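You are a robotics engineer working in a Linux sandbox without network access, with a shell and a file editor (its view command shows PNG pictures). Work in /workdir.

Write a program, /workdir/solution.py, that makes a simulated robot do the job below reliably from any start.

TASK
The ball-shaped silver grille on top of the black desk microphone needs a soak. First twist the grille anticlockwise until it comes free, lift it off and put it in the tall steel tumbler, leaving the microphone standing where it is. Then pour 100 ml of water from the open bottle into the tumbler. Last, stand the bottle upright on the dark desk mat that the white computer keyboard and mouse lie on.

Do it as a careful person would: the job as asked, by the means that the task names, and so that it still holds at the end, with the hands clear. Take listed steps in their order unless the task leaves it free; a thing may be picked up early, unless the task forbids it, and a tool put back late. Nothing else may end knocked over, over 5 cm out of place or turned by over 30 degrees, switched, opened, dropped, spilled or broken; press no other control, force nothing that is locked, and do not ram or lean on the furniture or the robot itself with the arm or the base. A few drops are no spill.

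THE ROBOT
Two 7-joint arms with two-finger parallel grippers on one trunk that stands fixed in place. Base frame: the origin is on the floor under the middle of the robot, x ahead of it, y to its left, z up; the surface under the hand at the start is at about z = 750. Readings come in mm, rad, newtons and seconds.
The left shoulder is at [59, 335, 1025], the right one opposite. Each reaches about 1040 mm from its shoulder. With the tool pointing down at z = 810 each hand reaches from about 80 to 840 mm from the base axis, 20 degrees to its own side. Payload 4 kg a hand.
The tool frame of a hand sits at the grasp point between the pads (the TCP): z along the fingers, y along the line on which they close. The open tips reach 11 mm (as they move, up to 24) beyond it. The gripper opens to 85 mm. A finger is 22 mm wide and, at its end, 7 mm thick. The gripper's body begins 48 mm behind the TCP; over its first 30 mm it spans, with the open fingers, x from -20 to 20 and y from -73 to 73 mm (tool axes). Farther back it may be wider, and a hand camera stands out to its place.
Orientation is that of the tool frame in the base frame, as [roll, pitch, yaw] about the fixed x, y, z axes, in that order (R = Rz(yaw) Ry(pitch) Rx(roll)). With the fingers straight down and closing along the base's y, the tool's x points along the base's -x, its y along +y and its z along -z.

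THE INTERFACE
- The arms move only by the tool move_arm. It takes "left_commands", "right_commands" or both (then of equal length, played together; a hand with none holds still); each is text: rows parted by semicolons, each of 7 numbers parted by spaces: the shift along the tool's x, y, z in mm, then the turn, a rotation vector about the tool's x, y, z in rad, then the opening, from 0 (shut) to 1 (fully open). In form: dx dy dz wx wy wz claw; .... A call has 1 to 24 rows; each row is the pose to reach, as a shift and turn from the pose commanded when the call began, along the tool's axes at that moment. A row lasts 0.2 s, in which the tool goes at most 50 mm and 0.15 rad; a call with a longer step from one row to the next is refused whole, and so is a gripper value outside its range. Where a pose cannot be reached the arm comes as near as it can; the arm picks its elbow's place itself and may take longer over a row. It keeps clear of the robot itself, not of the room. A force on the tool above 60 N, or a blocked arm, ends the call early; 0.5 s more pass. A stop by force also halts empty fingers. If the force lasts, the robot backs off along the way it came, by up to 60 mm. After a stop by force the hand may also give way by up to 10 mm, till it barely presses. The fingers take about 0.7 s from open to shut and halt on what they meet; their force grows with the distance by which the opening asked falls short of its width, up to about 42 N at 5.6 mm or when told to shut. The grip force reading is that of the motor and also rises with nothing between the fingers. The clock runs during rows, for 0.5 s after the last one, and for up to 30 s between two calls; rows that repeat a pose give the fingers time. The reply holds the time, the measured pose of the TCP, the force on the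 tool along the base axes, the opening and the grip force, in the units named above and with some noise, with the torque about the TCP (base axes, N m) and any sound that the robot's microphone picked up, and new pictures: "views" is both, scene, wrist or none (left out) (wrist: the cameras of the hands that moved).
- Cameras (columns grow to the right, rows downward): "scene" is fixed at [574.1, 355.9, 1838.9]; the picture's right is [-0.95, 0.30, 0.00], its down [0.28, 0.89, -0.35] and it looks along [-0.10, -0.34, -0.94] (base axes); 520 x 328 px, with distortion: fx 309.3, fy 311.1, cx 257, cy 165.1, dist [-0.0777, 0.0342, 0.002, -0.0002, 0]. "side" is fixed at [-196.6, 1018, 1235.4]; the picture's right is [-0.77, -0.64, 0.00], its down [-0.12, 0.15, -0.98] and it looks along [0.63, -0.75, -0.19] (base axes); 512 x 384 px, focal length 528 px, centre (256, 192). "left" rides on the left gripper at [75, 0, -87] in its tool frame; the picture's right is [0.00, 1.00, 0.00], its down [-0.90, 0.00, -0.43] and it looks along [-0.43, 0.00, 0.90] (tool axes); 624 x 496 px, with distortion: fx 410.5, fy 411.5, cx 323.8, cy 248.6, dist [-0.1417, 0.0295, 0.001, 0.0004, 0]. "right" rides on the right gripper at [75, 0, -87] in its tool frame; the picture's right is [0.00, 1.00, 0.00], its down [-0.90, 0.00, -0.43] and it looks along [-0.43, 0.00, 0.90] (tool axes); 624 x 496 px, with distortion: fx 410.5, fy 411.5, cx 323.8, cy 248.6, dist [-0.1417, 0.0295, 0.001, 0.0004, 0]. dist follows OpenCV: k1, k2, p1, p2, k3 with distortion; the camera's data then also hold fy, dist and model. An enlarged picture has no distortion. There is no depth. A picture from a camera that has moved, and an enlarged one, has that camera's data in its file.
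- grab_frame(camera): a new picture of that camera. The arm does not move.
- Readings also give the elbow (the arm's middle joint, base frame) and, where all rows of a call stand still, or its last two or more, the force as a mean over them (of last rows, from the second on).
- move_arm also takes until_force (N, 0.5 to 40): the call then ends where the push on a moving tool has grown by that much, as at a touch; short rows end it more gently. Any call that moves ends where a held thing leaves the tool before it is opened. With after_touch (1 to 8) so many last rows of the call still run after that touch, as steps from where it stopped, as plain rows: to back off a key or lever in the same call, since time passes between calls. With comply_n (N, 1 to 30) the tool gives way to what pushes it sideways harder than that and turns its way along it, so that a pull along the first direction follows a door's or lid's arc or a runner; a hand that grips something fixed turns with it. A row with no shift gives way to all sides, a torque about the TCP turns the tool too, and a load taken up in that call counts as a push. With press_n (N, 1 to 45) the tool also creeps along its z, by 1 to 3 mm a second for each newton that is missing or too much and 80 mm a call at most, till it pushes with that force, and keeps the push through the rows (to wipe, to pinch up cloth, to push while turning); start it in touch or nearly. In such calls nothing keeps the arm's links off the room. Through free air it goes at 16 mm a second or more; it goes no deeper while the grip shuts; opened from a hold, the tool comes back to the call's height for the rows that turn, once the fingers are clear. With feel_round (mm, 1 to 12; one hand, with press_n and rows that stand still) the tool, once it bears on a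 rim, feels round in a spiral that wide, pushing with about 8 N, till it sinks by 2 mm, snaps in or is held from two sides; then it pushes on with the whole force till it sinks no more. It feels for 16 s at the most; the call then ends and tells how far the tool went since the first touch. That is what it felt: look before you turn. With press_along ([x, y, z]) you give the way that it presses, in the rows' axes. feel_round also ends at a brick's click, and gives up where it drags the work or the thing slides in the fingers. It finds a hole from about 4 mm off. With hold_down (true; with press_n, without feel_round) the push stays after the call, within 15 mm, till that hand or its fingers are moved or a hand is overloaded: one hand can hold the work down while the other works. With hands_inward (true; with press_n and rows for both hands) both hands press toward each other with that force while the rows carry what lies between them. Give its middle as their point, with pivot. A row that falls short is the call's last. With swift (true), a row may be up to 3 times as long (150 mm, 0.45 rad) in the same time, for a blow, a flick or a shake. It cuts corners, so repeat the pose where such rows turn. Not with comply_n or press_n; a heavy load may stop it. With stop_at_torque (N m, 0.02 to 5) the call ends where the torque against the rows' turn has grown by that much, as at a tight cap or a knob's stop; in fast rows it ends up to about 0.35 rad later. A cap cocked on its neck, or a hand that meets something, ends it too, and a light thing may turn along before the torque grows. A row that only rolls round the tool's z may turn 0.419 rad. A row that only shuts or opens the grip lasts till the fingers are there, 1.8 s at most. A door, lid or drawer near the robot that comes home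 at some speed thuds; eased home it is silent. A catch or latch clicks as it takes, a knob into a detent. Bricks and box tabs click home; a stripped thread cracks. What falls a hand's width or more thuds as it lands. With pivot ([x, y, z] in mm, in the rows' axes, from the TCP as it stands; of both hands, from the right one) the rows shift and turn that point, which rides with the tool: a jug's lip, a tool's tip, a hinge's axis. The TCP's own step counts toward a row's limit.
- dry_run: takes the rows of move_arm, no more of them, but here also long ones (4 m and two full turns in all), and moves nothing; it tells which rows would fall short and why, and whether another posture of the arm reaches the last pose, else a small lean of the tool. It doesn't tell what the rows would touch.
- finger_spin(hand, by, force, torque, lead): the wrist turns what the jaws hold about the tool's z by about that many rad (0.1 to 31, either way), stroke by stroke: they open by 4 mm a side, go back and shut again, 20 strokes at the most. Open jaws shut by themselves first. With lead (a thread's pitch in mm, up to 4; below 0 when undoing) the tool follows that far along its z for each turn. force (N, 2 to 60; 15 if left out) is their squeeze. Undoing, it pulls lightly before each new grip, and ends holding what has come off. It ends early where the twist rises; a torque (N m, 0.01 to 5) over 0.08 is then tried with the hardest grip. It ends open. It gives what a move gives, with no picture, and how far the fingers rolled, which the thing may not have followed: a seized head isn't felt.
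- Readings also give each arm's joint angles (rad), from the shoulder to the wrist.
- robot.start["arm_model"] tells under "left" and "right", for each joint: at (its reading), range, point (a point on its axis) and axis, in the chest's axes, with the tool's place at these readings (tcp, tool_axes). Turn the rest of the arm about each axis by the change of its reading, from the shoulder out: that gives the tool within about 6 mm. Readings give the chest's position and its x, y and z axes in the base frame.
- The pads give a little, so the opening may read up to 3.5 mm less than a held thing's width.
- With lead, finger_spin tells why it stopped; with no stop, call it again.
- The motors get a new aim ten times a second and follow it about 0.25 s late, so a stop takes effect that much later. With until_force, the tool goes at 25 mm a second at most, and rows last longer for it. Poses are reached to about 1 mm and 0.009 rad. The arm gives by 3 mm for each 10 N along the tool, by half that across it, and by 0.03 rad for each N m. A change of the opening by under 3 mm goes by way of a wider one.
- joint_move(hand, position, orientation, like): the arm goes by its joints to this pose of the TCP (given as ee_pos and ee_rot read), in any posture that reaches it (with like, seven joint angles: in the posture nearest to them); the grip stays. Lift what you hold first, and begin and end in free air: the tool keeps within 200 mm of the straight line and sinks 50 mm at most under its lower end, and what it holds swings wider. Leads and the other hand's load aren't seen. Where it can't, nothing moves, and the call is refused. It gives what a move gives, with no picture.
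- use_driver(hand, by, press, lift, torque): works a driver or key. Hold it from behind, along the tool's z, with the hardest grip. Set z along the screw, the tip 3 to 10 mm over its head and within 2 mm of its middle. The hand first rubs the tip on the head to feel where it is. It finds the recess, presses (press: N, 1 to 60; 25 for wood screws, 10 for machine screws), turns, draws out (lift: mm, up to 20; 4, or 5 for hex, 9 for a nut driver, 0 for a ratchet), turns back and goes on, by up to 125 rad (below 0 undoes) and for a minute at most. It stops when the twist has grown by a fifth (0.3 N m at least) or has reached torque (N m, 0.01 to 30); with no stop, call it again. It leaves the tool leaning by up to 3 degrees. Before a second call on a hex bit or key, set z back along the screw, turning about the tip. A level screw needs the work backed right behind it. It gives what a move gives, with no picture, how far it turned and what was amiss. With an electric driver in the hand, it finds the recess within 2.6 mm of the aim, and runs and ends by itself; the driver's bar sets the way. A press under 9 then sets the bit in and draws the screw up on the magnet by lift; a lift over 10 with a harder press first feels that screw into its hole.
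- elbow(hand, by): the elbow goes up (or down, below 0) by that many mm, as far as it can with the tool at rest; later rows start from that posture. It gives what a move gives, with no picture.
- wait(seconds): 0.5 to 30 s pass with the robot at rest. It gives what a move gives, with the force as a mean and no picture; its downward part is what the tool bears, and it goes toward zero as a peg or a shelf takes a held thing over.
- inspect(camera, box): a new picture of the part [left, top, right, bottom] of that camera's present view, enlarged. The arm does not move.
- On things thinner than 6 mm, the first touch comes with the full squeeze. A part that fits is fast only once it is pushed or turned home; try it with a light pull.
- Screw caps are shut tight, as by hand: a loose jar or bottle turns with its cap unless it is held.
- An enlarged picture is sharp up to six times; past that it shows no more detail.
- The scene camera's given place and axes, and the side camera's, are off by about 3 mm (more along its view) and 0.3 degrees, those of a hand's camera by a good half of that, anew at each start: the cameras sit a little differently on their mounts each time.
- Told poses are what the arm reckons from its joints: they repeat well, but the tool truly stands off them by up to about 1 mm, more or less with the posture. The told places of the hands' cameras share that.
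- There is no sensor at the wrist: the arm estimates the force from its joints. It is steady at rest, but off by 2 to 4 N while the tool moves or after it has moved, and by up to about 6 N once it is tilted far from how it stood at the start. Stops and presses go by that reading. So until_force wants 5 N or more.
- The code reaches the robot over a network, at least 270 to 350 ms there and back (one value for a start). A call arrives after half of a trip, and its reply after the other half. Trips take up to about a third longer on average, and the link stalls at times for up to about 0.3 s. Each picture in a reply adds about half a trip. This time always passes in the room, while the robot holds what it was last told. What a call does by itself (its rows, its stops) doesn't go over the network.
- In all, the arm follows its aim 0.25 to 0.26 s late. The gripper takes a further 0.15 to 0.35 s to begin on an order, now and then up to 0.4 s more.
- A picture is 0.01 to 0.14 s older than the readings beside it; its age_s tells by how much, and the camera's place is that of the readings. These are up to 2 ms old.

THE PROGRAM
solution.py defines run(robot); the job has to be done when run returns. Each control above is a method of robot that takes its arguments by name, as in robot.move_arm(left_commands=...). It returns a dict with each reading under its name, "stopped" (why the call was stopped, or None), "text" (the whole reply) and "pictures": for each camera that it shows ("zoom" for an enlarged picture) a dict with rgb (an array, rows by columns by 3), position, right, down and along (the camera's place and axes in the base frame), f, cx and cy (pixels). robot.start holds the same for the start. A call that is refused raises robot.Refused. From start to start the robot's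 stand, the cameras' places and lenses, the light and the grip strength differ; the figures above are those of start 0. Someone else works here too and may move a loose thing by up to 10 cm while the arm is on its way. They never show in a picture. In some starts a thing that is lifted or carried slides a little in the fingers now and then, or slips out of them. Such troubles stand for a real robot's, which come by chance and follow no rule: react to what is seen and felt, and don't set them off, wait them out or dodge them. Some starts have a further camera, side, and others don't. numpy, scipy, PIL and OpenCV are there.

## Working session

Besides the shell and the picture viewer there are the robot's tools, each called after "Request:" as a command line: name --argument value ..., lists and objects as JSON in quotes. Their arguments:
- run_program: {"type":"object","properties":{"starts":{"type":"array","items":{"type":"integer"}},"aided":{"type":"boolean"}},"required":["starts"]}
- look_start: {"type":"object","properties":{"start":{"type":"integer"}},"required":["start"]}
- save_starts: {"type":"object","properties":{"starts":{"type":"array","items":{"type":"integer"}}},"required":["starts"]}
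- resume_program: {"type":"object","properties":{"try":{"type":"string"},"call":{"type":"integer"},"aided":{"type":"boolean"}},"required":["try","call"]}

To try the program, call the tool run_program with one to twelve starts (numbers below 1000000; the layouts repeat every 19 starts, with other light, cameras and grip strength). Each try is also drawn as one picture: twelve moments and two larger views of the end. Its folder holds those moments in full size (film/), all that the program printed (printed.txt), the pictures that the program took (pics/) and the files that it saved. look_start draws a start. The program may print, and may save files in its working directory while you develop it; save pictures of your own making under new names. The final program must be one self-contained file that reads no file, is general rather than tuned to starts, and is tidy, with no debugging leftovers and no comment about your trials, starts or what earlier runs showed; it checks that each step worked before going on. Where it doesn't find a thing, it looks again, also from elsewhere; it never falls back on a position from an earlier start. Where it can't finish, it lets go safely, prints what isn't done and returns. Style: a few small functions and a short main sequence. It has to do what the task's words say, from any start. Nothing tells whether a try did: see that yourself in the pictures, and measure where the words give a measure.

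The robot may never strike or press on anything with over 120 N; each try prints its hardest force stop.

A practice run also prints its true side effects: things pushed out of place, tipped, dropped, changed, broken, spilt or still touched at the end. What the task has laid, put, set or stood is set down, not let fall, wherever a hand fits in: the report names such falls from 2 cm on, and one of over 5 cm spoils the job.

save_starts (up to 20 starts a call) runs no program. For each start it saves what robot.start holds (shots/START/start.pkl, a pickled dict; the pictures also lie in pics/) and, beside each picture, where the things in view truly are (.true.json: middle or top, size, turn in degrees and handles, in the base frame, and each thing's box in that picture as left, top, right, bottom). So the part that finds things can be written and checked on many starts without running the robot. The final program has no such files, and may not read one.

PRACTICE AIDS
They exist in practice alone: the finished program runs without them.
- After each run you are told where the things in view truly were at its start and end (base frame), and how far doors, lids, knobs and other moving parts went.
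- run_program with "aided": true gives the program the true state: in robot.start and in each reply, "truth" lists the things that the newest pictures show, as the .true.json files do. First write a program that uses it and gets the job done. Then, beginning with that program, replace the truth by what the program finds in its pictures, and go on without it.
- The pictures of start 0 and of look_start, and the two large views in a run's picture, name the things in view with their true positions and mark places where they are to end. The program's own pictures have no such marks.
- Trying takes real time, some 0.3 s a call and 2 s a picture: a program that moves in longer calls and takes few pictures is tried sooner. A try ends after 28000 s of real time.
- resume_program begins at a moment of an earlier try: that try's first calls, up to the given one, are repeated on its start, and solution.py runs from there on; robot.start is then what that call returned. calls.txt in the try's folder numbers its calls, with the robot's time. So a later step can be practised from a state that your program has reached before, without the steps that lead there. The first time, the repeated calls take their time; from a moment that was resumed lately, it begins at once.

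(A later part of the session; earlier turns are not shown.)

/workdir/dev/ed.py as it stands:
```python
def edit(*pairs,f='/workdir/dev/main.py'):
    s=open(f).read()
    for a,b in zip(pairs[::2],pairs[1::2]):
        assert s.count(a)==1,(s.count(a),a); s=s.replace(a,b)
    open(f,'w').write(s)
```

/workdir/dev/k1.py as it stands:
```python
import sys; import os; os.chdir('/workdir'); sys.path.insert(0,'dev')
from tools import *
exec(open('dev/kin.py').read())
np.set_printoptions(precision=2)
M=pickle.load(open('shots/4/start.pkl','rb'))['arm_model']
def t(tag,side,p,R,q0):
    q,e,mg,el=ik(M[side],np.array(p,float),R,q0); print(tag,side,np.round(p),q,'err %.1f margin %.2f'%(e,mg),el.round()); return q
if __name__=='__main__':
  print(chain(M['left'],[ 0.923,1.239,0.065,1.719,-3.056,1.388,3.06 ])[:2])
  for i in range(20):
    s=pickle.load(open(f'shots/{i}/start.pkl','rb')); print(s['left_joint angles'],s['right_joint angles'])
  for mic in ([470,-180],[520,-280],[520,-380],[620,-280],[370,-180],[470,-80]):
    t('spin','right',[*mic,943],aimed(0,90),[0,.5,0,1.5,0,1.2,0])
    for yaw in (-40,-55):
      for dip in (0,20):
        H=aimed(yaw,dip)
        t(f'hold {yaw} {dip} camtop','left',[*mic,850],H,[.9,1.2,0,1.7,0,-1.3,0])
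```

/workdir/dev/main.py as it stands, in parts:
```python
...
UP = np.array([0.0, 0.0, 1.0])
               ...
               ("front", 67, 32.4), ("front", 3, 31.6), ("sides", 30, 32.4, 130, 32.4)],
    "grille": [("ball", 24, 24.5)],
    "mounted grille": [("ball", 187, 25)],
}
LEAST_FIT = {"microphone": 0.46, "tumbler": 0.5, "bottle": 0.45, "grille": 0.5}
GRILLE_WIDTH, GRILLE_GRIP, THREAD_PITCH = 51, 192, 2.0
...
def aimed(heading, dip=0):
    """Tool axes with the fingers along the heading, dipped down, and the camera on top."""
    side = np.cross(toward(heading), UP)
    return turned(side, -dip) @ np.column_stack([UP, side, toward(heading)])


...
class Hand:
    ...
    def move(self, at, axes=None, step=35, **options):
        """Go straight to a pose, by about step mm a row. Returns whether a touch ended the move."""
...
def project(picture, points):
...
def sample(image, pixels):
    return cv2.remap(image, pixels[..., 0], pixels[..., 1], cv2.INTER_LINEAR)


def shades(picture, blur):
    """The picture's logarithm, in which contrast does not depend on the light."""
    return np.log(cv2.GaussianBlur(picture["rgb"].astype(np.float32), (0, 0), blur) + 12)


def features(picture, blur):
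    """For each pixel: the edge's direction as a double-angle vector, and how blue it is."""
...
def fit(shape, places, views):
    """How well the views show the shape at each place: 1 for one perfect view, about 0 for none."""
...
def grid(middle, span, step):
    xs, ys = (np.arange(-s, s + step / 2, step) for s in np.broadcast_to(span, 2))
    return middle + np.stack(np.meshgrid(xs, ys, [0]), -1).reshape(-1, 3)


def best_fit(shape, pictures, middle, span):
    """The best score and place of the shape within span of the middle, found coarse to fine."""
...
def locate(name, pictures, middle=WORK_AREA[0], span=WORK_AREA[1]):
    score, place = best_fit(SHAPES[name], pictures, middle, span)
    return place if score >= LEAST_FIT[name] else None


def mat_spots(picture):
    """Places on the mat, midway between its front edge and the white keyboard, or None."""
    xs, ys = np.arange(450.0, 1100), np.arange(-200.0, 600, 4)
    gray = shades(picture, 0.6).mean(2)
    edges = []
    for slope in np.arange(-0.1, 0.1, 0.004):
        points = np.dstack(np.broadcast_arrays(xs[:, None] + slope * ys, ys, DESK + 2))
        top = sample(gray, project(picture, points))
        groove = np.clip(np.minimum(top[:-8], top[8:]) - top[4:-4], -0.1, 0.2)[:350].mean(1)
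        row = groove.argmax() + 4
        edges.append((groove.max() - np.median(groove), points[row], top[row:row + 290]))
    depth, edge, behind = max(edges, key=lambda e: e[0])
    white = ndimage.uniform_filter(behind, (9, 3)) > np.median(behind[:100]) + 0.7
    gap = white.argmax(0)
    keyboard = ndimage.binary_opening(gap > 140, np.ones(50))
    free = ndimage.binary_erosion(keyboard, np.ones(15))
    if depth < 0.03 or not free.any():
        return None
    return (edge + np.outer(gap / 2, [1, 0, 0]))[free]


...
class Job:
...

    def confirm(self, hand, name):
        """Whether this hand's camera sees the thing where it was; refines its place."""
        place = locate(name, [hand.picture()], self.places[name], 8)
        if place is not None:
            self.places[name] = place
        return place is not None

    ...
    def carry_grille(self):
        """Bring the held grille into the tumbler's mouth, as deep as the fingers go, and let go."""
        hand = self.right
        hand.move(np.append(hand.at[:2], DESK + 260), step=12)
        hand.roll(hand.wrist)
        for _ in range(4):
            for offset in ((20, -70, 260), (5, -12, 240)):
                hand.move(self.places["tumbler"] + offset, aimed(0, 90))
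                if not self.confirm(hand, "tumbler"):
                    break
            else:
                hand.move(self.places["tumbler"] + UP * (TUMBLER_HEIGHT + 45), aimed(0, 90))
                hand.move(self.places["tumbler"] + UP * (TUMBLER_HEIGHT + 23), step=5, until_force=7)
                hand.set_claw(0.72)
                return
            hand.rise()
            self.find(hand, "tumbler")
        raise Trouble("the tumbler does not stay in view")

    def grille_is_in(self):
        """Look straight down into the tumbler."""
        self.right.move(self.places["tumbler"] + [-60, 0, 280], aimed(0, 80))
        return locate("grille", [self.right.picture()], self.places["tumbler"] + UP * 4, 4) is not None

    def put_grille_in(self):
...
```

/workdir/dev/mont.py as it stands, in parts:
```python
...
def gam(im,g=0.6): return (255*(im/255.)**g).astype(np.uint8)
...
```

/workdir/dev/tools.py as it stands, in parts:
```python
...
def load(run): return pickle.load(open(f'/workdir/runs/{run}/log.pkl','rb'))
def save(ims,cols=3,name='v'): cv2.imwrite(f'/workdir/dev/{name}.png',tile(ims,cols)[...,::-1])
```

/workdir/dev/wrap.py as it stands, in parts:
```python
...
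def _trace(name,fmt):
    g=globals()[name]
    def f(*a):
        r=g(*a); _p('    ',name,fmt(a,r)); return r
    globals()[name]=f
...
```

```bash
cd /workdir; cat dev/wrap.py; cat dev/ed.py; cat dev/show.py; cat dev/tools.py; cat dev/t4.py; ls runs* 2>/dev/null | head -30
```

```text
# ---- practice logging
import pickle, time
np.set_printoptions(precision=1, suppress=True, linewidth=200)
_LOG=[]; _OUT=open('trace.txt','w')
def _p(*a): print(*a,file=_OUT,flush=True)
class _Proxy:
    def __init__(s,r): s.r=r; s.start=r.start; s.Refused=r.Refused; s.n=0; s.last={}; s.pose=r.start; s.t0=time.time()
    def __getattr__(s,k):
        def f(**kw):
            s.n+=1; assert s.n<330,'call cap'
            r=getattr(s.r,k)(**kw)
            side=kw.get('hand') or ('right' if 'right_commands' in kw else 'left')
            if k=='grab_frame':
                _LOG.append((str(s.n),dict(r,pose={a:b for a,b in s.pose.items() if '_ee_' in a}))); _p(s.n,'pic',kw['camera'])
            else:
                s.pose=r
                _p(s.n,'%.0f'%r['t'],k[:6],side[0],np.array(r[side+'_ee_pos']),'F',np.array(r[side+'_wrist_force']).round(),'o',r[side+'_opening'],r[side+'_grasp_force'],'q',np.array(r[side+'_joint angles']),' | '.join(l for l in r['text'].split('\n') if not l.startswith(('left','right','chest','t:'))))
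            for t in r.get('truth',[]):
                if t['name'] in ('desk microphone','water bottle','steel tumbler','microphone grille','lid'):
                    v=(t['centre'],t.get('tilt'))
                    if s.last.get(t['name'])!=v: s.last[t['name']]=v; _p('      TRUE',t['name'],*v)
            return r
        return f
def _trace(name,fmt):
    g=globals()[name]
    def f(*a):
        r=g(*a); _p('    ',name,fmt(a,r)); return r
    globals()[name]=f
_trace('best_fit',lambda a,r:f"{[k for k in SHAPES if SHAPES[k] is a[0]]} {r[0]:.2f} {r[1]}")
_trace('label_top',lambda a,r:r); _trace('water_level',lambda a,r:f'{r} in {np.array(a[2:])}'); _trace('tilt_keeping',lambda a,r:f'{a[0]:.0f} {r:.2f}')
_run=run
def run(robot):
    p=_Proxy(robot)
    try: _run(p)
    finally: pickle.dump(_LOG,open('log.pkl','wb')); print('calls',p.n,'pics',len(_LOG),'real',round(time.time()-p.t0))
def edit(*pairs,f='/workdir/dev/main.py'):
    s=open(f).read()
    for a,b in zip(pairs[::2],pairs[1::2]):
        assert s.count(a)==1,(s.count(a),a); s=s.replace(a,b)
    open(f,'w').write(s)
from tools import *
ims=[]
for a in sys.argv[1:]:
    if '_start' in a: L=dict(load(a)); run=a; continue
    for k,c in L[a]['pictures'].items():
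        im=cv2.resize(gam(c['rgb']),None,fx=.7,fy=.7,interpolation=cv2.INTER_AREA); cv2.putText(im,f'{run} {a}',(5,20),0,.5,(0,255,0),1); ims.append(im)
save(ims,min(3,len(ims)))
import sys,pickle,cv2,numpy as np
sys.path.insert(0,'/workdir/dev')
from lib import *
from mont import tile,gam
def profile_view(c,xy,z0,z1,rmax,s=6,g=0.5):
    """resample along the silhouette generator: column = signed radius, row = height"""
    zs=np.arange(z1,z0,-1/s); rs=np.arange(-rmax,rmax,1/s)
    d=np.r_[np.array(xy)-c['position'][:2],0]; D=np.linalg.norm(d); d/=D; e=np.cross(d,UP)
    r,z=np.meshgrid(rs,zs)
    P=np.r_[xy,0]+r[...,None]*(e*np.sqrt(1-(r/D)**2)[...,None]-d*(r/D)[...,None])+z[...,None]*UP
    uv=project(c,P).astype(np.float32)
    im=cv2.remap(gam(c['rgb'],g),uv[...,0],uv[...,1],cv2.INTER_CUBIC)
    for zz in range(int(z0)//10*10,int(z1)+1,10):
        y=int((z1-zz)*s); cv2.putText(im,str(zz-750),(0,y+4),0,.4,(0,255,0))
        for rr in range(-60,61,10): cv2.circle(im,(int((rr+rmax)*s),y),1,(0,255,0),-1)
    return im
def load(run): return pickle.load(open(f'/workdir/runs/{run}/log.pkl','rb'))
def save(ims,cols=3,name='v'): cv2.imwrite(f'/workdir/dev/{name}.png',tile(ims,cols)[...,::-1])
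from k1 import *
import main as Mn
for side,p,R in (('left',[382,-132,1100],Mn.aimed(-30,15)),('left',[430,-190,1100],Mn.aimed(-45,15)),('left',[470,330,1100],Mn.aimed(-91,15)),('left',[420,320,1100],Mn.aimed(-112,15)),('right',[507,-310,1100],Mn.aimed(-90,90)),('right',[440,-85,1100],Mn.aimed(65,35)),('right',[490,-185,1100],Mn.aimed(65,35))):
    q=Mn.posture(side,np.array(p,float),R); P,Q,_=chain(M[side],q); print(np.array(q),P-p,np.abs(Q-R).max().round(3))
for run,keys,n,tr in (('006_start4',[1,2],'tumbler',[550,-50]),('007_start4',[0],'bottle',[520,100]),('008_start0',[0,1,10,12],'tumbler',[500,50]),('008_start0',[5,6,7],'microphone',[470,-180]),('008_start0',[8,9],'mounted grille',[471,-179]),('006_start4',[4],'grille',[548,-55]),('008_start0',[10,12],'grille',[500,50])):
    L=load(run)
    for k in keys:
        s,p=Mn.best_fit(Mn.SHAPES[n],list(L[k][1]['pictures'].values()),np.array([*tr,750.]),8); print(run,L[k][0],n,round(s,2),p[:2]-tr)
002_start0
003_start4
004_start4
005_start4
006_start4
007_start4
008_start0
008_start1
008_start2
```

View /workdir/start0/pics/000_scene.png

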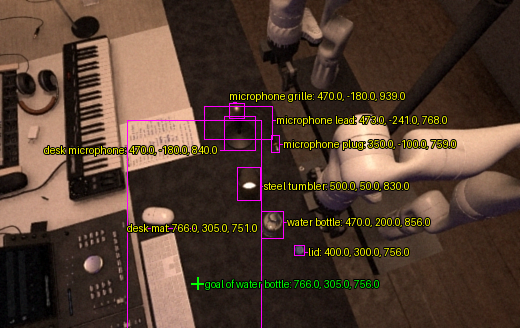

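```bash
cd /workdir/dev; python -c "
from tools import *
for r in ('006_start4','008_start0','007_start4'):
    L=load(r); print(r,[(k,list(v['pictures'])) for k,v in L])
"; cat lib.py; cat mont.py; ls ../runs/008_start0 ../runs/006_start4
```

```text
006_start4 [('l', ['left']), ('r', ['right']), ('r', ['right']), ('s', ['zoom']), ('r', ['right'])]
008_start0 [('1', ['left']), ('2', ['right']), ('3', ['left']), ('5', ['left']), ('6', ['right']), ('8', ['left']), ('10', ['left']), ('12', ['left']), ('17', ['right']), ('19', ['right']), ('27', ['right']), ('29', ['left']), ('30', ['right']), ('32', ['right']), ('34', ['left']), ('35', ['right']), ('37', ['right']), ('39', ['left']), ('40', ['right']), ('42', ['right']), ('44', ['left']), ('45', ['right'])]
007_start4 [('pre', ['left']), ('in', ['left']), ('up', ['left']), ('a0', ['left']), ('a0', ['right']), ('t76', ['right']), ('a76', ['left']), ('a76', ['right']), ('t79', ['right']), ('a79', ['left']), ('a79', ['right']), ('t81', ['right']), ('a81', ['left']), ('a81', ['right']), ('t83', ['right']), ('a83', ['left']), ('a83', ['right']), ('t85', ['right']), ('a85', ['left']), ('a85', ['right'])]
import pickle
import numpy as np, cv2
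from scipy.spatial.transform import Rotation as Rot
np.set_printoptions(precision=3, suppress=True, linewidth=200)
UP=np.array([0,0,1.])
def unit(v): v=np.asarray(v,float); return v/np.linalg.norm(v)
def frame(z,x):
    z=unit(z); x=unit(np.asarray(x,float)-np.dot(x,z)*z); return np.column_stack([x,np.cross(z,x),z])
def heading(deg): return np.array([np.cos(np.radians(deg)),np.sin(np.radians(deg)),0.])
def aimed(yaw,dip=0.):
    d=np.radians(dip); h=heading(yaw)
    return frame(h*np.cos(d)-UP*np.sin(d), UP*np.cos(d)+h*np.sin(d))
LOG=[]
class Arm:
    def __init__(s,robot,side):
        s.robot=robot; s.side=side; s.take(robot.start); s.claw=1. if s.opening>80 else 0.
    calls=0
    def take(s,r):
        Arm.calls+=1; assert Arm.calls<300
        s.r=r; s.p=np.array(r[s.side+'_ee_pos'],float); s.R=Rot.from_euler('xyz',r[s.side+'_ee_rot']).as_matrix()
        s.opening=r[s.side+'_opening']; s.F=np.array(r[s.side+'_wrist_force']); s.T=np.array(r[s.side+'_ft_torque']); s.q=np.array(r[s.side+'_joint angles'])
        return r
    def show(s,tag=''):
        print(tag,s.side,'t',s.r['t'],'p',s.p,'z',s.R[:,2],'F',s.F,'T',s.T,'open',s.opening,s.r[s.side+'_grasp_force'],'q',s.q,'elb',s.r[s.side+'_elbow'],'STOP' if s.r['stopped'] else '',s.r['stopped'] or '', s.r.get('sound',''))
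    def rows(s,poses,**kw):
        txt=';'.join(' '.join('%.4f'%v for v in [*(s.R.T@(p-s.p)),*Rot.from_matrix(s.R.T@R).as_rotvec(),s.claw]) for p,R in poses)
        return s.take(s.robot.move_arm(**{s.side+'_commands':txt},**kw))
    def move(s,p=None,R=None,step=35.,turn=.12,**kw):
        p=s.p if p is None else np.asarray(p,float); R=s.R if R is None else R
        for _ in range(5):
            w=Rot.from_matrix(s.R.T@R).as_rotvec()
            n=max(1,int(np.ceil(max(np.linalg.norm(p-s.p)/step,np.linalg.norm(w)/turn))))
            r=s.rows([(s.p+(p-s.p)*k/n,s.R@Rot.from_rotvec(w*k/n).as_matrix()) for k in range(1,min(n,24)+1)],**kw)
            if n<=24 or r['stopped']: break
        if not r['stopped'] and np.linalg.norm(p-s.p)>15: s.show('SHORT'); raise RuntimeError('short')
        return r
    def grip(s,claw,**kw):
        s.claw=claw; return s.rows([(s.p,s.R)],**kw)
    def swing(s,p,R,like):
        return s.take(s.robot.joint_move(hand=s.side,position=[float(v) for v in p],orientation=Rot.from_matrix(R).as_euler('xyz').tolist(),like=list(like)))
    def wait(s,t): return s.take(s.robot.wait(seconds=t))
def keep(tag,r):
    LOG.append((tag,r)); pickle.dump(LOG,open('log.pkl','wb')); return r
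def truth(r): return {t['name']:t for t in r.get('truth',[])}
def project(c,P):
    P=np.asarray(P,float)-c['position']; z=P@c['along']; x=P@c['right']/z; y=P@c['down']/z
    k1,k2,p1,p2,k3=c.get('dist',np.zeros(5)); r2=x*x+y*y; g=1+r2*(k1+r2*(k2+r2*k3))
    return np.stack([c['cx']+c['f']*(x*g+2*p1*x*y+p2*(r2+2*x*x)),c['cy']+c.get('fy',c['f'])*(y*g+p1*(r2+2*y*y)+2*p2*x*y)],-1)

import warnings; warnings.filterwarnings('ignore')
def extra(r):
    print('   >>',' | '.join(l for l in r['text'].split('\n') if not l.startswith(('left_','right_','chest','t:'))))
QD=[0,.5,0,1.6,0,1.1,0]; QH=[.8,1.2,0,1.8,0,-1.3,0]; QB=[-.3,.9,0,1.9,1.3,-1.3,-.8]
def head(p,reach=450,hand=305):
    d=np.array(p[:2])-[60,330]; D=np.linalg.norm(d)
    return np.degrees(np.arctan2(d[1],d[0])-np.arccos(np.clip((D*D+hand*hand-reach*reach)/(2*D*hand),-1,1)))
import pickle,sys,cv2,numpy as np
def tile(ims,cols):
    h=max(i.shape[0] for i in ims);w=max(i.shape[1] for i in ims)
    rows=(len(ims)+cols-1)//cols
    o=np.zeros((rows*h,cols*w,3),np.uint8)
    for k,i in enumerate(ims): o[k//cols*h:k//cols*h+i.shape[0],k%cols*w:k%cols*w+i.shape[1]]=i
    return o
def gam(im,g=0.6): return (255*(im/255.)**g).astype(np.uint8)
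if __name__=='__main__':
    cam=sys.argv[1]; ims=[]
    for i in map(int,sys.argv[3:]):
        s=pickle.load(open(f'shots/{i}/start.pkl','rb'))
        im=s['pictures'][cam]['rgb'].copy(); cv2.putText(im,str(i),(5,20),0,0.7,(0,255,0),2); ims.append(im)
    cv2.imwrite(f'dev/m_{cam}.png',tile(ims,int(sys.argv[2]))[...,::-1])
../runs/006_start4:
calls.txt
film
film.png
log.pkl
pics
printed.txt
solution.py

../runs/008_start0:
calls.txt
film
film.png
log.pkl
pics
printed.txt
solution.py
trace.txt
```

```bash
cd /workdir/dev; python -c "
from tools import *
L=load('006_start4'); M=load('008_start0')
ims=[cv2.resize(gam(list(v['pictures'].values())[0]['rgb']),(468,372),interpolation=cv2.INTER_AREA) for k,v in [L[1],L[2],L[4],M[10],M[11],M[12]]]
save(ims,3)
" && echo ok
```

```text
ok
```

View /workdir/dev/v.png

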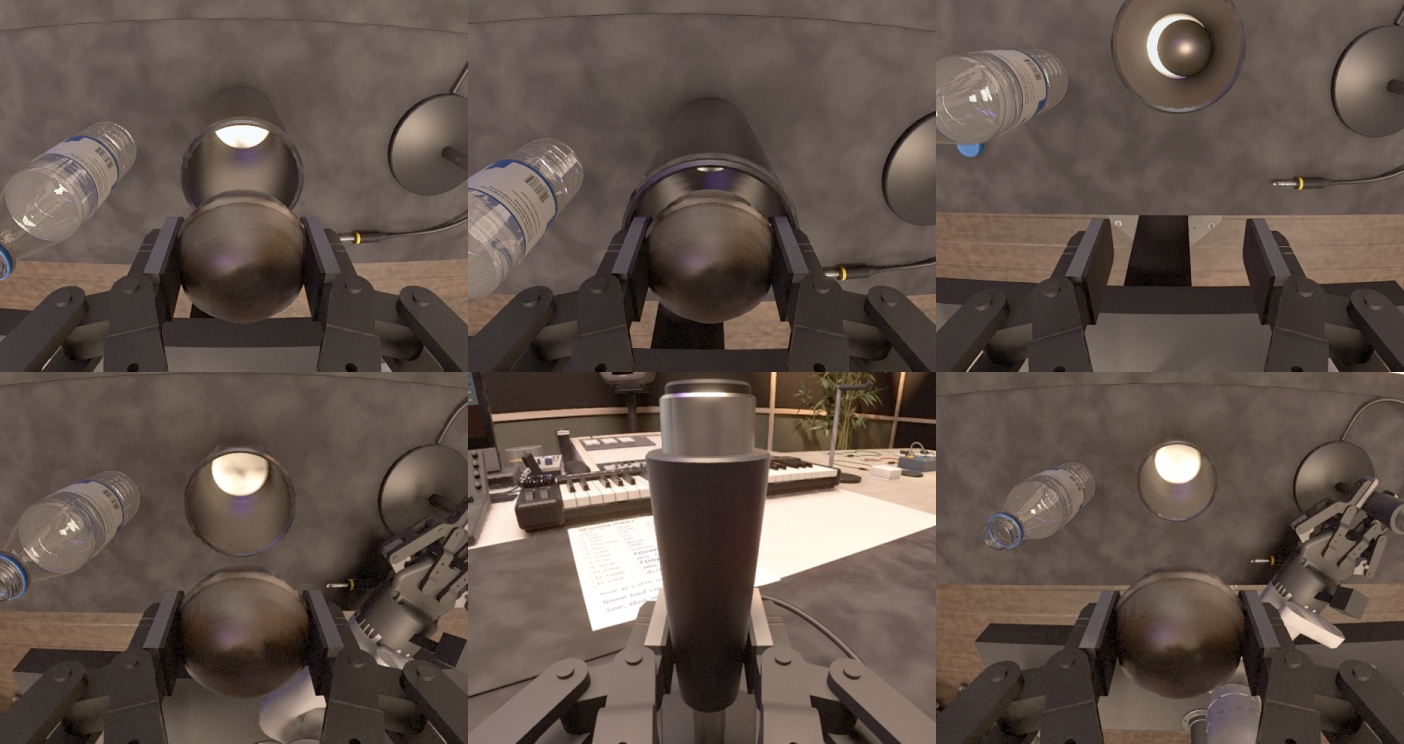

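```bash
cd /workdir/dev; cat > t5.py <<'E'
from tools import *
import main as Mn
cands={'two':[("ring",158,36.2),("ring",160,33.2)],'o':[("ring",158,36.2)],'i':[("ring",160,33.2)]}
sets=(('006_start4',[1,2,4],[550,-50]),('008_start0',[10,12,13,15,16,18],[500,50]),('008_start1',[10,12],[550,-50]),('008_start2',[10,12],[550,0]))
for run,keys,tr in sets:
    L=load(run)
    for k in keys:
        P=list(L[k][1]['pictures'].values()); out=[]
        for n,sh in cands.items():
            s,p=Mn.best_fit(sh,P,np.array([*tr,750.]),8); out.append(f'{n} {s:.2f} {p[:2]-tr}')
        f=[Mn.best_fit(cands['two'],P,np.array([*tr,750.])+d,8)[0] for d in ([25,0,0],[0,25,0],[-25,0,0],[0,-40,0],[60,0,0],[-50,50,0])]
        print(run,L[k][0],*out,np.array(f))
        v=[(P[0],Mn.features(P[0],1.0))]; s,p=Mn.best_fit(cands['o'],P,np.array([*tr,750.]),8)
        print('    ',np.array([Mn.fit([('ring',160,r)],p[None],v)[0] for r in np.arange(31,38,.5)]).round(2))
E
python t5.py
```

```text
006_start4 r two 0.51 [ 1.75 -0.75] o 0.52 [ 1.75 -0.75] i 0.53 [ 0.75 -0.25] [0.242 0.21  0.292 0.214 0.139 0.116]
     [0.14 0.22 0.35 0.46 0.5  0.43 0.37 0.34 0.32 0.4  0.5  0.55 0.49 0.4 ]
006_start4 r two 0.43 [-12.    1.5] o 0.60 [-2.  -0.5] i 0.59 [-11.75   0.5 ] [0.197 0.229 0.416 0.084 0.141 0.137]
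     [0.01 0.02 0.05 0.03 0.   0.06 0.13 0.21 0.27 0.48 0.51 0.48 0.37 0.28]
006_start4 r two 0.65 [-1.    0.25] o 0.76 [-1.25 -1.25] i 0.68 [-1.25  0.5 ] [0.248 0.23  0.211 0.124 0.085 0.129]
     [0.08 0.2  0.33 0.4  0.35 0.29 0.43 0.58 0.7  0.8  0.7  0.52 0.35 0.26]
008_start0 27 two 0.53 [-0.5   0.75] o 0.67 [-2.75 -0.75] i 0.56 [-0.5   0.75] [0.16  0.182 0.211 0.081 0.121 0.185]
     [0.25 0.29 0.29 0.28 0.29 0.31 0.35 0.38 0.46 0.57 0.58 0.56 0.46 0.35]
008_start0 30 two 0.67 [-2.75 -0.25] o 0.70 [-3.   -0.25] i 0.75 [-0.5  -0.25] [0.181 0.214 0.21  0.058 0.123 0.127]
     [0.37 0.42 0.5  0.57 0.62 0.62 0.62 0.61 0.64 0.7  0.65 0.52 0.43 0.33]
008_start0 32 two 0.57 [-1.25  0.  ] o 0.73 [-2.25 -1.  ] i 0.58 [-0.5 -0.5] [0.146 0.19  0.159 0.052 0.126 0.18 ]
     [0.18 0.28 0.33 0.27 0.23 0.3  0.4  0.44 0.47 0.61 0.68 0.59 0.47 0.35]
008_start0 35 two 0.63 [-2.25 -1.25] o 0.69 [-2.   -1.25] i 0.72 [-0.5 -0.5] [0.181 0.22  0.182 0.075 0.104 0.116]
     [0.19 0.27 0.35 0.43 0.52 0.62 0.69 0.73 0.72 0.69 0.67 0.56 0.4  0.26]
008_start0 37 two 0.52 [-0.75  0.25] o 0.66 [-2.5 -1. ] i 0.52 [-0.5   0.25] [0.157 0.182 0.171 0.063 0.106 0.17 ]
     [0.22 0.3  0.36 0.33 0.24 0.24 0.31 0.41 0.52 0.6  0.57 0.47 0.38 0.25]
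008_start0 40 two 0.65 [-2.75  0.  ] o 0.75 [-1.5  -1.75] i 0.71 [-0.5  -0.25] [0.199 0.196 0.194 0.069 0.101 0.121]
     [0.27 0.38 0.45 0.48 0.48 0.48 0.54 0.67 0.8  0.83 0.7  0.53 0.4  0.35]
008_start1 27 two 0.53 [1. 1.] o 0.68 [-1.    0.25] i 0.58 [1.25 0.5 ] [0.198 0.207 0.2   0.148 0.111 0.192]
     [0.26 0.39 0.44 0.37 0.27 0.25 0.35 0.46 0.58 0.64 0.6  0.44 0.37 0.31]
008_start1 30 two 0.71 [-0.75 -0.25] o 0.75 [-0.75 -0.75] i 0.82 [1.25 0.25] [0.195 0.222 0.17  0.071 0.104 0.163]
     [0.31 0.38 0.45 0.52 0.62 0.69 0.71 0.74 0.75 0.76 0.71 0.61 0.44 0.26]
008_start2 27 two 0.57 [-1.    1.75] o 0.67 [-3.25  1.25] i 0.54 [-1.75  0.  ] [0.184 0.246 0.201 0.128 0.095 0.224]
     [0.21 0.28 0.36 0.44 0.41 0.32 0.32 0.38 0.54 0.63 0.63 0.54 0.41 0.3 ]
008_start2 30 two 0.67 [-2.75  2.5 ] o 0.73 [-2.75  2.75] i 0.73 [-1.75  0.5 ] [0.19  0.234 0.262 0.085 0.103 0.161]
     [0.31 0.39 0.46 0.53 0.58 0.57 0.61 0.67 0.71 0.76 0.7  0.56 0.38 0.28]
```

```bash
cd /workdir/dev; cat > /tmp/e.py <<'E'
import sys; sys.path.insert(0,'/workdir/dev')
from ed import edit
edit('''    "grille": [("ball", 24, 24.5)],
''','''    "rim": [("ring", 158, 36.0), ("ring", 160, 33.2)],
    "grille": [("ball", 24, 24.5)],
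''',
'''"bottle": 0.45, "grille": 0.5}''','''"bottle": 0.45, "rim": 0.38, "grille": 0.5}''',
'''    def confirm(self, hand, name):''','''    def confirm(self, hand, name, shape=None):''',
'''locate(name, [hand.picture()], self.places[name], 8)''','''locate(shape or name, [hand.picture()], self.places[name], 8)''',
'''            for offset in ((20, -70, 260), (5, -12, 240)):
                hand.move(self.places["tumbler"] + offset, aimed(0, 90))
                if not self.confirm(hand, "tumbler"):''','''            for offset in ((-20, -40, 260), (-22, 0, 225)):
                hand.move(self.places["tumbler"] + offset, aimed(0, 90))
                if not self.confirm(hand, "tumbler", "rim"):''',
'''        """Look straight down into the tumbler."""
        self.right.move(self.places["tumbler"] + [-60, 0, 280], aimed(0, 80))
        return locate("grille", [self.right.picture()], self.places["tumbler"] + UP * 4, 4) is not None
''','''        """Look straight down into the tumbler, whose bare floor would mirror the light."""
        floor = self.places["tumbler"] + UP * 4
        self.right.move(floor + [-60, 0, 276], aimed(0, 80))
        picture = self.right.picture()
        return glare(picture, floor) < 0.9 and locate("grille", [picture], floor, 4) is not None
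''',
'''def mat_spots(picture):''','''def glare(picture, place):
    """How much brighter than the rest of the picture a small patch at the place is."""
    gray = shades(picture, 1.0).mean(2)
    return np.median(sample(gray, project(picture, grid(place, 16, 2)[None]))) - np.median(gray)


def mat_spots(picture):''')
edit("_trace('label_top'","_trace('glare',lambda a,r:r); _trace('label_top'",f='/workdir/dev/wrap.py')
E
python /tmp/e.py; cat > t6.py <<'E'
from tools import *
import main as Mn
for run,keys,tr in (('006_start4',[4],[550,-50]),('008_start0',[12,13,15,16,18],[500,50])):
    L=load(run)
    for k in keys: print(run,k,Mn.glare(list(L[k][1]['pictures'].values())[0],np.array([*tr,754.])))
E
python t6.py; cd ..; cat dev/main.py dev/wrap.py > solution.py
```

```text
006_start4 4 0.05669403
008_start0 12 1.627486
008_start0 13 1.4520786
008_start0 15 1.6424584
008_start0 16 1.4677286
008_start0 18 1.6235518
```

Request:
run_program --starts '[3,5,6,7,8,9]' --aided true

```text
start 3: the program ran to its end; ended at 105 s after 39 calls; force stops 0; side effects: none; picture: runs/009_start3/film.png
truly, at the start (base frame, mm): desk microphone middle [470.0, -180.0, 840.0], turned -90.0 degrees; water bottle middle [470.0, 200.0, 856.0], turned -90.0 degrees; steel tumbler middle [500.0, 50.0, 830.0], turned -90.0 degrees; desk mat middle [766.0, 305.0, 751.0], turned -91.0 degrees; microphone grille middle [470.0, -180.0, 939.0], turned -90.0 degrees; lid middle [400.0, 300.0, 756.0], turned -90.0 degrees; microphone plug middle [350.0, -100.0, 759.0], turned 0.0 degrees; microphone lead middle [473.0, -241.0, 768.0]
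truly, at the end (base frame, mm): desk microphone middle [471.0, -179.0, 840.0], turned -90.0 degrees; water bottle middle [470.0, 200.0, 856.0], turned -90.0 degrees; steel tumbler middle [500.0, 51.0, 830.0], turned -90.0 degrees; desk mat middle [766.0, 305.0, 751.0], turned -91.0 degrees; microphone plug middle [350.0, -100.0, 759.0], turned 0.0 degrees; microphone grille middle [493.0, 55.0, 782.0], turned -172.0 degrees; microphone lead middle [474.0, -240.0, 768.0]; lid middle [400.0, 300.0, 756.0], turned -90.0 degrees; number pad comma key middle [808.0, 123.0, 759.0], slid to -0.0 (shut 0.0, open 2.0); number pad point key middle [808.0, 142.0, 759.0], slid to -0.0 (shut 0.0, open 2.0); computer mouse middle [837.0, 40.0, 767.0], turned -112.0 degrees; number pad zero key middle [808.0, 170.0, 759.0], slid to -0.0 (shut 0.0, open 2.0); number pad ok key middle [826.0, 123.0, 760.0], slid to -0.0 (shut 0.0, open 2.0); number pad three key middle [827.0, 142.0, 760.0], slid to -0.0 (shut 0.0, open 2.0); arrow right key middle [808.0, 201.0, 759.0], slid to -0.0 (shut 0.0, open 2.0); number pad two key middle [827.0, 160.0, 760.0], slid to -0.0 (shut 0.0, open 2.0)
truly, parts that move: number pad comma key slides from 0 (shut) to 2 (open) mm: -0 at the start, -0 to -0 on the way, -0 at the end; number pad point key slides from 0 (shut) to 2 (open) mm: -0 at the start, -0 to -0 on the way, -0 at the end; number pad ok key slides from 0 (shut) to 2 (open) mm: -0 at the start, -0 to -0 on the way, -0 at the end; number pad zero key slides from 0 (shut) to 2 (open) mm: -0 at the start, -0 to -0 on the way, -0 at the end; number pad three key slides from 0 (shut) to 2 (open) mm: -0 at the start, -0 to -0 on the way, -0 at the end; arrow right key slides from 0 (shut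) to 2 (open) mm: -0 at the start, -0 to -0 on the way, -0 at the end; number pad two key slides from 0 (shut) to 2 (open) mm: -0 at the start, -0 to -0 on the way, -0 at the end
Stopped: the left hand cannot reach [ 383. -129. 1100.]. Not done: put the grille in the tumbler, pour the water, stand the bottle on the mat.
calls 39 pics 12 real 139

start 5: the program ran to its end; ended at 309 s after 129 calls; force stops 0; side effects: none; picture: runs/009_start5/film.png
truly, at the start (base frame, mm): desk microphone middle [520.0, -230.0, 840.0], turned -90.0 degrees; water bottle middle [520.0, 150.0, 856.0], turned -90.0 degrees; steel tumbler middle [550.0, 0.0, 830.0], turned -90.0 degrees; desk mat middle [816.0, 255.0, 751.0], turned -91.0 degrees; microphone grille middle [520.0, -230.0, 939.0], turned -90.0 degrees; microphone plug middle [400.0, -149.0, 759.0], turned 0.0 degrees; lid middle [450.0, 250.0, 756.0], turned -90.0 degrees; microphone lead middle [523.0, -291.0, 768.0]
truly, at the end (base frame, mm): desk microphone middle [519.0, -231.0, 840.0], turned -90.0 degrees; water bottle middle [670.0, 11.0, 859.0], turned -97.0 degrees; steel tumbler middle [550.0, 0.0, 830.0], turned -90.0 degrees; desk mat middle [816.0, 255.0, 751.0], turned -91.0 degrees; microphone grille middle [548.0, -3.0, 777.0], turned 180.0 degrees; number pad zero key middle [858.0, 120.0, 759.0], slid to -0.0 (shut 0.0, open 2.0); number pad point key middle [858.0, 92.0, 759.0], slid to -0.0 (shut 0.0, open 2.0); number pad comma key middle [858.0, 73.0, 759.0], slid to -0.0 (shut 0.0, open 2.0); arrow right key middle [858.0, 152.0, 759.0], slid to -0.0 (shut 0.0, open 2.0); arrow down key middle [859.0, 170.0, 759.0], slid to -0.0 (shut 0.0, open 2.0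); arrow left key middle [859.0, 189.0, 759.0], slid to -0.0 (shut 0.0, open 2.0); number pad two key middle [877.0, 110.0, 760.0], slid to -0.0 (shut 0.0, open 2.0); number pad three key middle [876.0, 92.0, 760.0], slid to -0.0 (shut 0.0, open 2.0); number pad one key middle [877.0, 129.0, 760.0], slid to -0.0 (shut 0.0, open 2.0); number pad ok key middle [876.0, 73.0, 760.0], slid to -0.0 (shut 0.0, open 2.0); right ctrl key middle [859.0, 216.0, 759.0], slid to -0.0 (shut 0.0, open 2.0)
truly, parts that move: number pad comma key slides from 0 (shut) to 2 (open) mm: -0 at the start, -0 to -0 on the way, -0 at the end; number pad point key slides from 0 (shut) to 2 (open) mm: -0 at the start, -0 to -0 on the way, -0 at the end; number pad ok key slides from 0 (shut) to 2 (open) mm: -0 at the start, -0 to -0 on the way, -0 at the end; number pad zero key slides from 0 (shut) to 2 (open) mm: -0 at the start, -0 to -0 on the way, -0 at the end; number pad three key slides from 0 (shut) to 2 (open) mm: -0 at the start, -0 to -0 on the way, -0 at the end; arrow right key slides from 0 (shut) to 2 (open) mm: -0 at the start, -0 to -0 on the way, -0 at the end; number pad two key slides from 0 (shut) to 2 (open) mm: -0 at the start, -0 to -0 on the way, -0 at the end; menu key slides from 0 (shut) to 2 (open) mm: -0 at the start, -0 to -0 on the way, -0 at the end
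Stopped: too little water comes out. Not done: pour the water, stand the bottle on the mat.
calls 129 pics 40 real 936

start 6: the program ran to its end; ended at 107 s after 39 calls; force stops 0; side effects: none; picture: runs/009_start6/film.png
truly, at the start (base frame, mm): desk microphone middle [470.0, -180.0, 840.0], turned -90.0 degrees; water bottle middle [470.0, 200.0, 856.0], turned -90.0 degrees; steel tumbler middle [500.0, 50.0, 830.0], turned -90.0 degrees; desk mat middle [766.0, 305.0, 751.0], turned -91.0 degrees; microphone grille middle [470.0, -180.0, 939.0], turned -90.0 degrees; microphone plug middle [350.0, -100.0, 759.0], turned 0.0 degrees; microphone lead middle [473.0, -241.0, 768.0]
truly, at the end (base frame, mm): desk microphone middle [469.0, -180.0, 840.0], turned -90.0 degrees; water bottle middle [470.0, 200.0, 856.0], turned -90.0 degrees; steel tumbler middle [500.0, 50.0, 830.0], turned -90.0 degrees; desk mat middle [766.0, 305.0, 751.0], turned -91.0 degrees; microphone plug middle [350.0, -100.0, 759.0], turned 0.0 degrees; microphone grille middle [498.0, 55.0, 778.0], turned 174.0 degrees; microphone lead middle [472.0, -241.0, 768.0]; lid middle [400.0, 300.0, 756.0], turned -90.0 degrees; number pad comma key middle [808.0, 123.0, 759.0], slid to -0.0 (shut 0.0, open 2.0); number pad point key middle [808.0, 142.0, 759.0], slid to -0.0 (shut 0.0, open 2.0); computer mouse middle [837.0, 40.0, 767.0], turned -112.0 degrees; number pad zero key middle [808.0, 170.0, 759.0], slid to -0.0 (shut 0.0, open 2.0); number pad ok key middle [826.0, 123.0, 760.0], slid to -0.0 (shut 0.0, open 2.0); number pad three key middle [827.0, 142.0, 760.0], slid to -0.0 (shut 0.0, open 2.0); arrow right key middle [808.0, 201.0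, 759.0], slid to -0.0 (shut 0.0, open 2.0); number pad two key middle [827.0, 160.0, 760.0], slid to -0.0 (shut 0.0, open 2.0)
truly, parts that move: number pad comma key slides from 0 (shut) to 2 (open) mm: -0 at the start, -0 to -0 on the way, -0 at the end; number pad point key slides from 0 (shut) to 2 (open) mm: -0 at the start, -0 to -0 on the way, -0 at the end; number pad ok key slides from 0 (shut) to 2 (open) mm: -0 at the start, -0 to -0 on the way, -0 at the end; number pad zero key slides from 0 (shut) to 2 (open) mm: -0 at the start, -0 to -0 on the way, -0 at the end; number pad three key slides from 0 (shut) to 2 (open) mm: -0 at the start, -0 to -0 on the way, -0 at the end; arrow right key slides from 0 (shut) to 2 (open) mm: -0 at the start, -0 to -0 on the way, -0 at the end; number pad two key slides from 0 (shut) to 2 (open) mm: -0 at the start, -0 to -0 on the way, -0 at the end
Stopped: the left hand cannot reach [ 380. -128. 1100.]. Not done: put the grille in the tumbler, pour the water, stand the bottle on the mat.
calls 39 pics 12 real 138

start 7: the program ran to its end; ended at 312 s after 129 calls; force stops 0; side effects: none; picture: runs/009_start7/film.png
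truly, at the start (base frame, mm): desk microphone middle [520.0, -280.0, 840.0], turned -90.0 degrees; water bottle middle [520.0, 100.0, 856.0], turned -90.0 degrees; steel tumbler middle [550.0, -50.0, 830.0], turned -90.0 degrees; desk mat middle [816.0, 205.0, 751.0], turned -91.0 degrees; microphone grille middle [520.0, -280.0, 939.0], turned -90.0 degrees; lid middle [450.0, 200.0, 756.0], turned -90.0 degrees; microphone plug middle [400.0, -200.0, 759.0], turned 0.0 degrees; microphone lead middle [523.0, -341.0, 768.0]
truly, at the end (base frame, mm): desk microphone middle [521.0, -280.0, 840.0], turned -90.0 degrees; water bottle middle [673.0, -31.0, 859.0], turned -95.0 degrees; steel tumbler middle [550.0, -51.0, 830.0], turned -90.0 degrees; desk mat middle [816.0, 205.0, 751.0], turned -91.0 degrees; microphone grille middle [554.0, -51.0, 775.0], turned -161.0 degrees; number pad zero key middle [858.0, 70.0, 759.0], slid to -0.0 (shut 0.0, open 2.0); number pad point key middle [858.0, 42.0, 759.0], slid to -0.0 (shut 0.0, open 2.0); arrow right key middle [858.0, 101.0, 759.0], slid to -0.0 (shut 0.0, open 2.0); number pad comma key middle [858.0, 23.0, 759.0], slid to -0.0 (shut 0.0, open 2.0); arrow down key middle [859.0, 120.0, 759.0], slid to -0.0 (shut 0.0, open 2.0); arrow left key middle [859.0, 139.0, 759.0], slid to -0.0 (shut 0.0, open 2.0); number pad two key middle [877.0, 60.0, 760.0], slid to -0.0 (shut 0.0, open 2.0); number pad one key middle [877.0, 79.0, 760.0], slid to -0.0 (shut 0.0, open 2.0); number pad three key middle [877.0, 42.0, 760.0], slid to -0.0 (shut 0.0, open 2.0); number pad ok key middle [876.0, 23.0, 760.0], slid to -0.0 (shut 0.0, open 2.0); right ctrl key middle [859.0, 166.0, 759.0], slid to -0.0 (shut 0.0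, open 2.0)
truly, parts that move: mouse button slides from 0 (shut) to 1 (open) mm: -0 at the start, -0 to -0 on the way, -0 at the end; number pad comma key slides from 0 (shut) to 2 (open) mm: -0 at the start, -0 to -0 on the way, -0 at the end; number pad point key slides from 0 (shut) to 2 (open) mm: -0 at the start, -0 to -0 on the way, -0 at the end; number pad ok key slides from 0 (shut) to 2 (open) mm: -0 at the start, -0 to -0 on the way, -0 at the end; number pad zero key slides from 0 (shut) to 2 (open) mm: -0 at the start, -0 to -0 on the way, -0 at the end; number pad three key slides from 0 (shut) to 2 (open) mm: -0 at the start, -0 to -0 on the way, -0 at the end; arrow right key slides from 0 (shut) to 2 (open) mm: -0 at the start, -0 to -0 on the way, -0 at the end; number pad two key slides from 0 (shut) to 2 (open) mm: -0 at the start, -0 to -0 on the way, -0 at the end
Stopped: too little water comes out. Not done: pour the water, stand the bottle on the mat.
calls 129 pics 40 real 889

start 8: the program ran to its end; ended at 316 s after 129 calls; force stops 0; side effects: none; picture: runs/009_start8/film.png
truly, at the start (base frame, mm): desk microphone middle [520.0, -230.0, 840.0], turned -90.0 degrees; water bottle middle [520.0, 150.0, 856.0], turned -90.0 degrees; steel tumbler middle [550.0, 0.0, 830.0], turned -90.0 degrees; desk mat middle [816.0, 255.0, 751.0], turned -91.0 degrees; microphone grille middle [520.0, -230.0, 939.0], turned -90.0 degrees; microphone plug middle [400.0, -150.0, 759.0], turned 0.0 degrees; microphone lead middle [523.0, -291.0, 768.0]
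truly, at the end (base frame, mm): desk microphone middle [521.0, -229.0, 840.0], turned -90.0 degrees; water bottle middle [668.0, 13.0, 859.0], turned -89.0 degrees; steel tumbler middle [550.0, -1.0, 830.0], turned -90.0 degrees; desk mat middle [816.0, 255.0, 751.0], turned -91.0 degrees; microphone grille middle [550.0, 1.0, 778.0], turned 155.0 degrees; number pad zero key middle [858.0, 120.0, 759.0], slid to -0.0 (shut 0.0, open 2.0); number pad point key middle [858.0, 92.0, 759.0], slid to -0.0 (shut 0.0, open 2.0); number pad comma key middle [858.0, 73.0, 759.0], slid to -0.0 (shut 0.0, open 2.0); arrow right key middle [858.0, 151.0, 759.0], slid to -0.0 (shut 0.0, open 2.0); arrow down key middle [859.0, 170.0, 759.0], slid to -0.0 (shut 0.0, open 2.0); arrow left key middle [859.0, 189.0, 759.0], slid to -0.0 (shut 0.0, open 2.0); number pad two key middle [877.0, 110.0, 760.0], slid to -0.0 (shut 0.0, open 2.0); number pad one key middle [877.0, 129.0, 760.0], slid to -0.0 (shut 0.0, open 2.0); number pad three key middle [877.0, 92.0, 760.0], slid to -0.0 (shut 0.0, open 2.0); number pad ok key middle [876.0, 73.0, 760.0], slid to -0.0 (shut 0.0, open 2.0); right ctrl key middle [859.0, 216.0, 759.0], slid to -0.0 (shut 0.0, open 2.0)
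truly, parts that move: number pad zero key slides from 0 (shut) to 2 (open) mm: -0 at the start, -0 to -0 on the way, -0 at the end; arrow left key slides from 0 (shut) to 2 (open) mm: -0 at the start, -0 to -0 on the way, -0 at the end; mouse button slides from 0 (shut) to 1 (open) mm: -0 at the start, -0 to -0 on the way, -0 at the end; right ctrl key slides from 0 (shut) to 2 (open) mm: -0 at the start, -0 to -0 on the way, -0 at the end; menu key slides from 0 (shut) to 2 (open) mm: -0 at the start, -0 to -0 on the way, -0 at the end; right shift key slides from 0 (shut) to 2 (open) mm: -0 at the start, -0 to -0 on the way, -0 at the end; end key slides from 0 (shut) to 2 (open) mm: -0 at the start, -0 to -0 on the way, -0 at the end; right alt key slides from 0 (shut) to 2 (open) mm: -0 at the start, -0 to -0 on the way, -0 at the end
Stopped: too little water comes out. Not done: pour the water, stand the bottle on the mat.
calls 129 pics 40 real 904

start 9: the program ran to its end; ended at 104 s after 39 calls; force stops 0; side effects: none; picture: runs/009_start9/film.png
truly, at the start (base frame, mm): desk microphone middle [470.0, -180.0, 840.0], turned -90.0 degrees; water bottle middle [470.0, 200.0, 856.0], turned -90.0 degrees; steel tumbler middle [500.0, 50.0, 830.0], turned -90.0 degrees; desk mat middle [766.0, 305.0, 751.0], turned -91.0 degrees; microphone grille middle [470.0, -180.0, 939.0], turned -90.0 degrees; lid middle [400.0, 300.0, 756.0], turned -90.0 degrees; microphone plug middle [350.0, -100.0, 759.0], turned 0.0 degrees; microphone lead middle [473.0, -241.0, 768.0]
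truly, at the end (base frame, mm): desk microphone middle [469.0, -180.0, 840.0], turned -90.0 degrees; water bottle middle [470.0, 200.0, 856.0], turned -90.0 degrees; steel tumbler middle [500.0, 51.0, 830.0], turned -90.0 degrees; desk mat middle [766.0, 305.0, 751.0], turned -91.0 degrees; microphone plug middle [350.0, -100.0, 759.0], turned 0.0 degrees; microphone grille middle [502.0, 54.0, 775.0], turned -173.0 degrees; microphone lead middle [473.0, -241.0, 768.0]; lid middle [400.0, 300.0, 756.0], turned -90.0 degrees; computer mouse middle [837.0, 40.0, 767.0], turned -112.0 degrees; number pad zero key middle [808.0, 170.0, 759.0], slid to -0.0 (shut 0.0, open 2.0); mouse button middle [862.0, 29.0, 766.0], slid to -0.0 (shut 0.0, open 1.0)
truly, parts that move: number pad zero key slides from 0 (shut) to 2 (open) mm: -0 at the start, -0 to -0 on the way, -0 at the end; mouse button slides from 0 (shut) to 1 (open) mm: -0 at the start, -0 to -0 on the way, -0 at the end; right ctrl key slides from 0 (shut) to 2 (open) mm: -0 at the start, -0 to -0 on the way, -0 at the end; menu key slides from 0 (shut) to 2 (open) mm: -0 at the start, -0 to -0 on the way, -0 at the end; right shift key slides from 0 (shut) to 2 (open) mm: -0 at the start, -0 to -0 on the way, -0 at the end; number pad num key slides from 0 (shut) to 2 (open) mm: -0 at the start, -0 to -0 on the way, -0 at the end
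Stopped: the left hand cannot reach [ 382. -128. 1100.]. Not done: put the grille in the tumbler, pour the water, stand the bottle on the mat.
calls 39 pics 12 real 133
```

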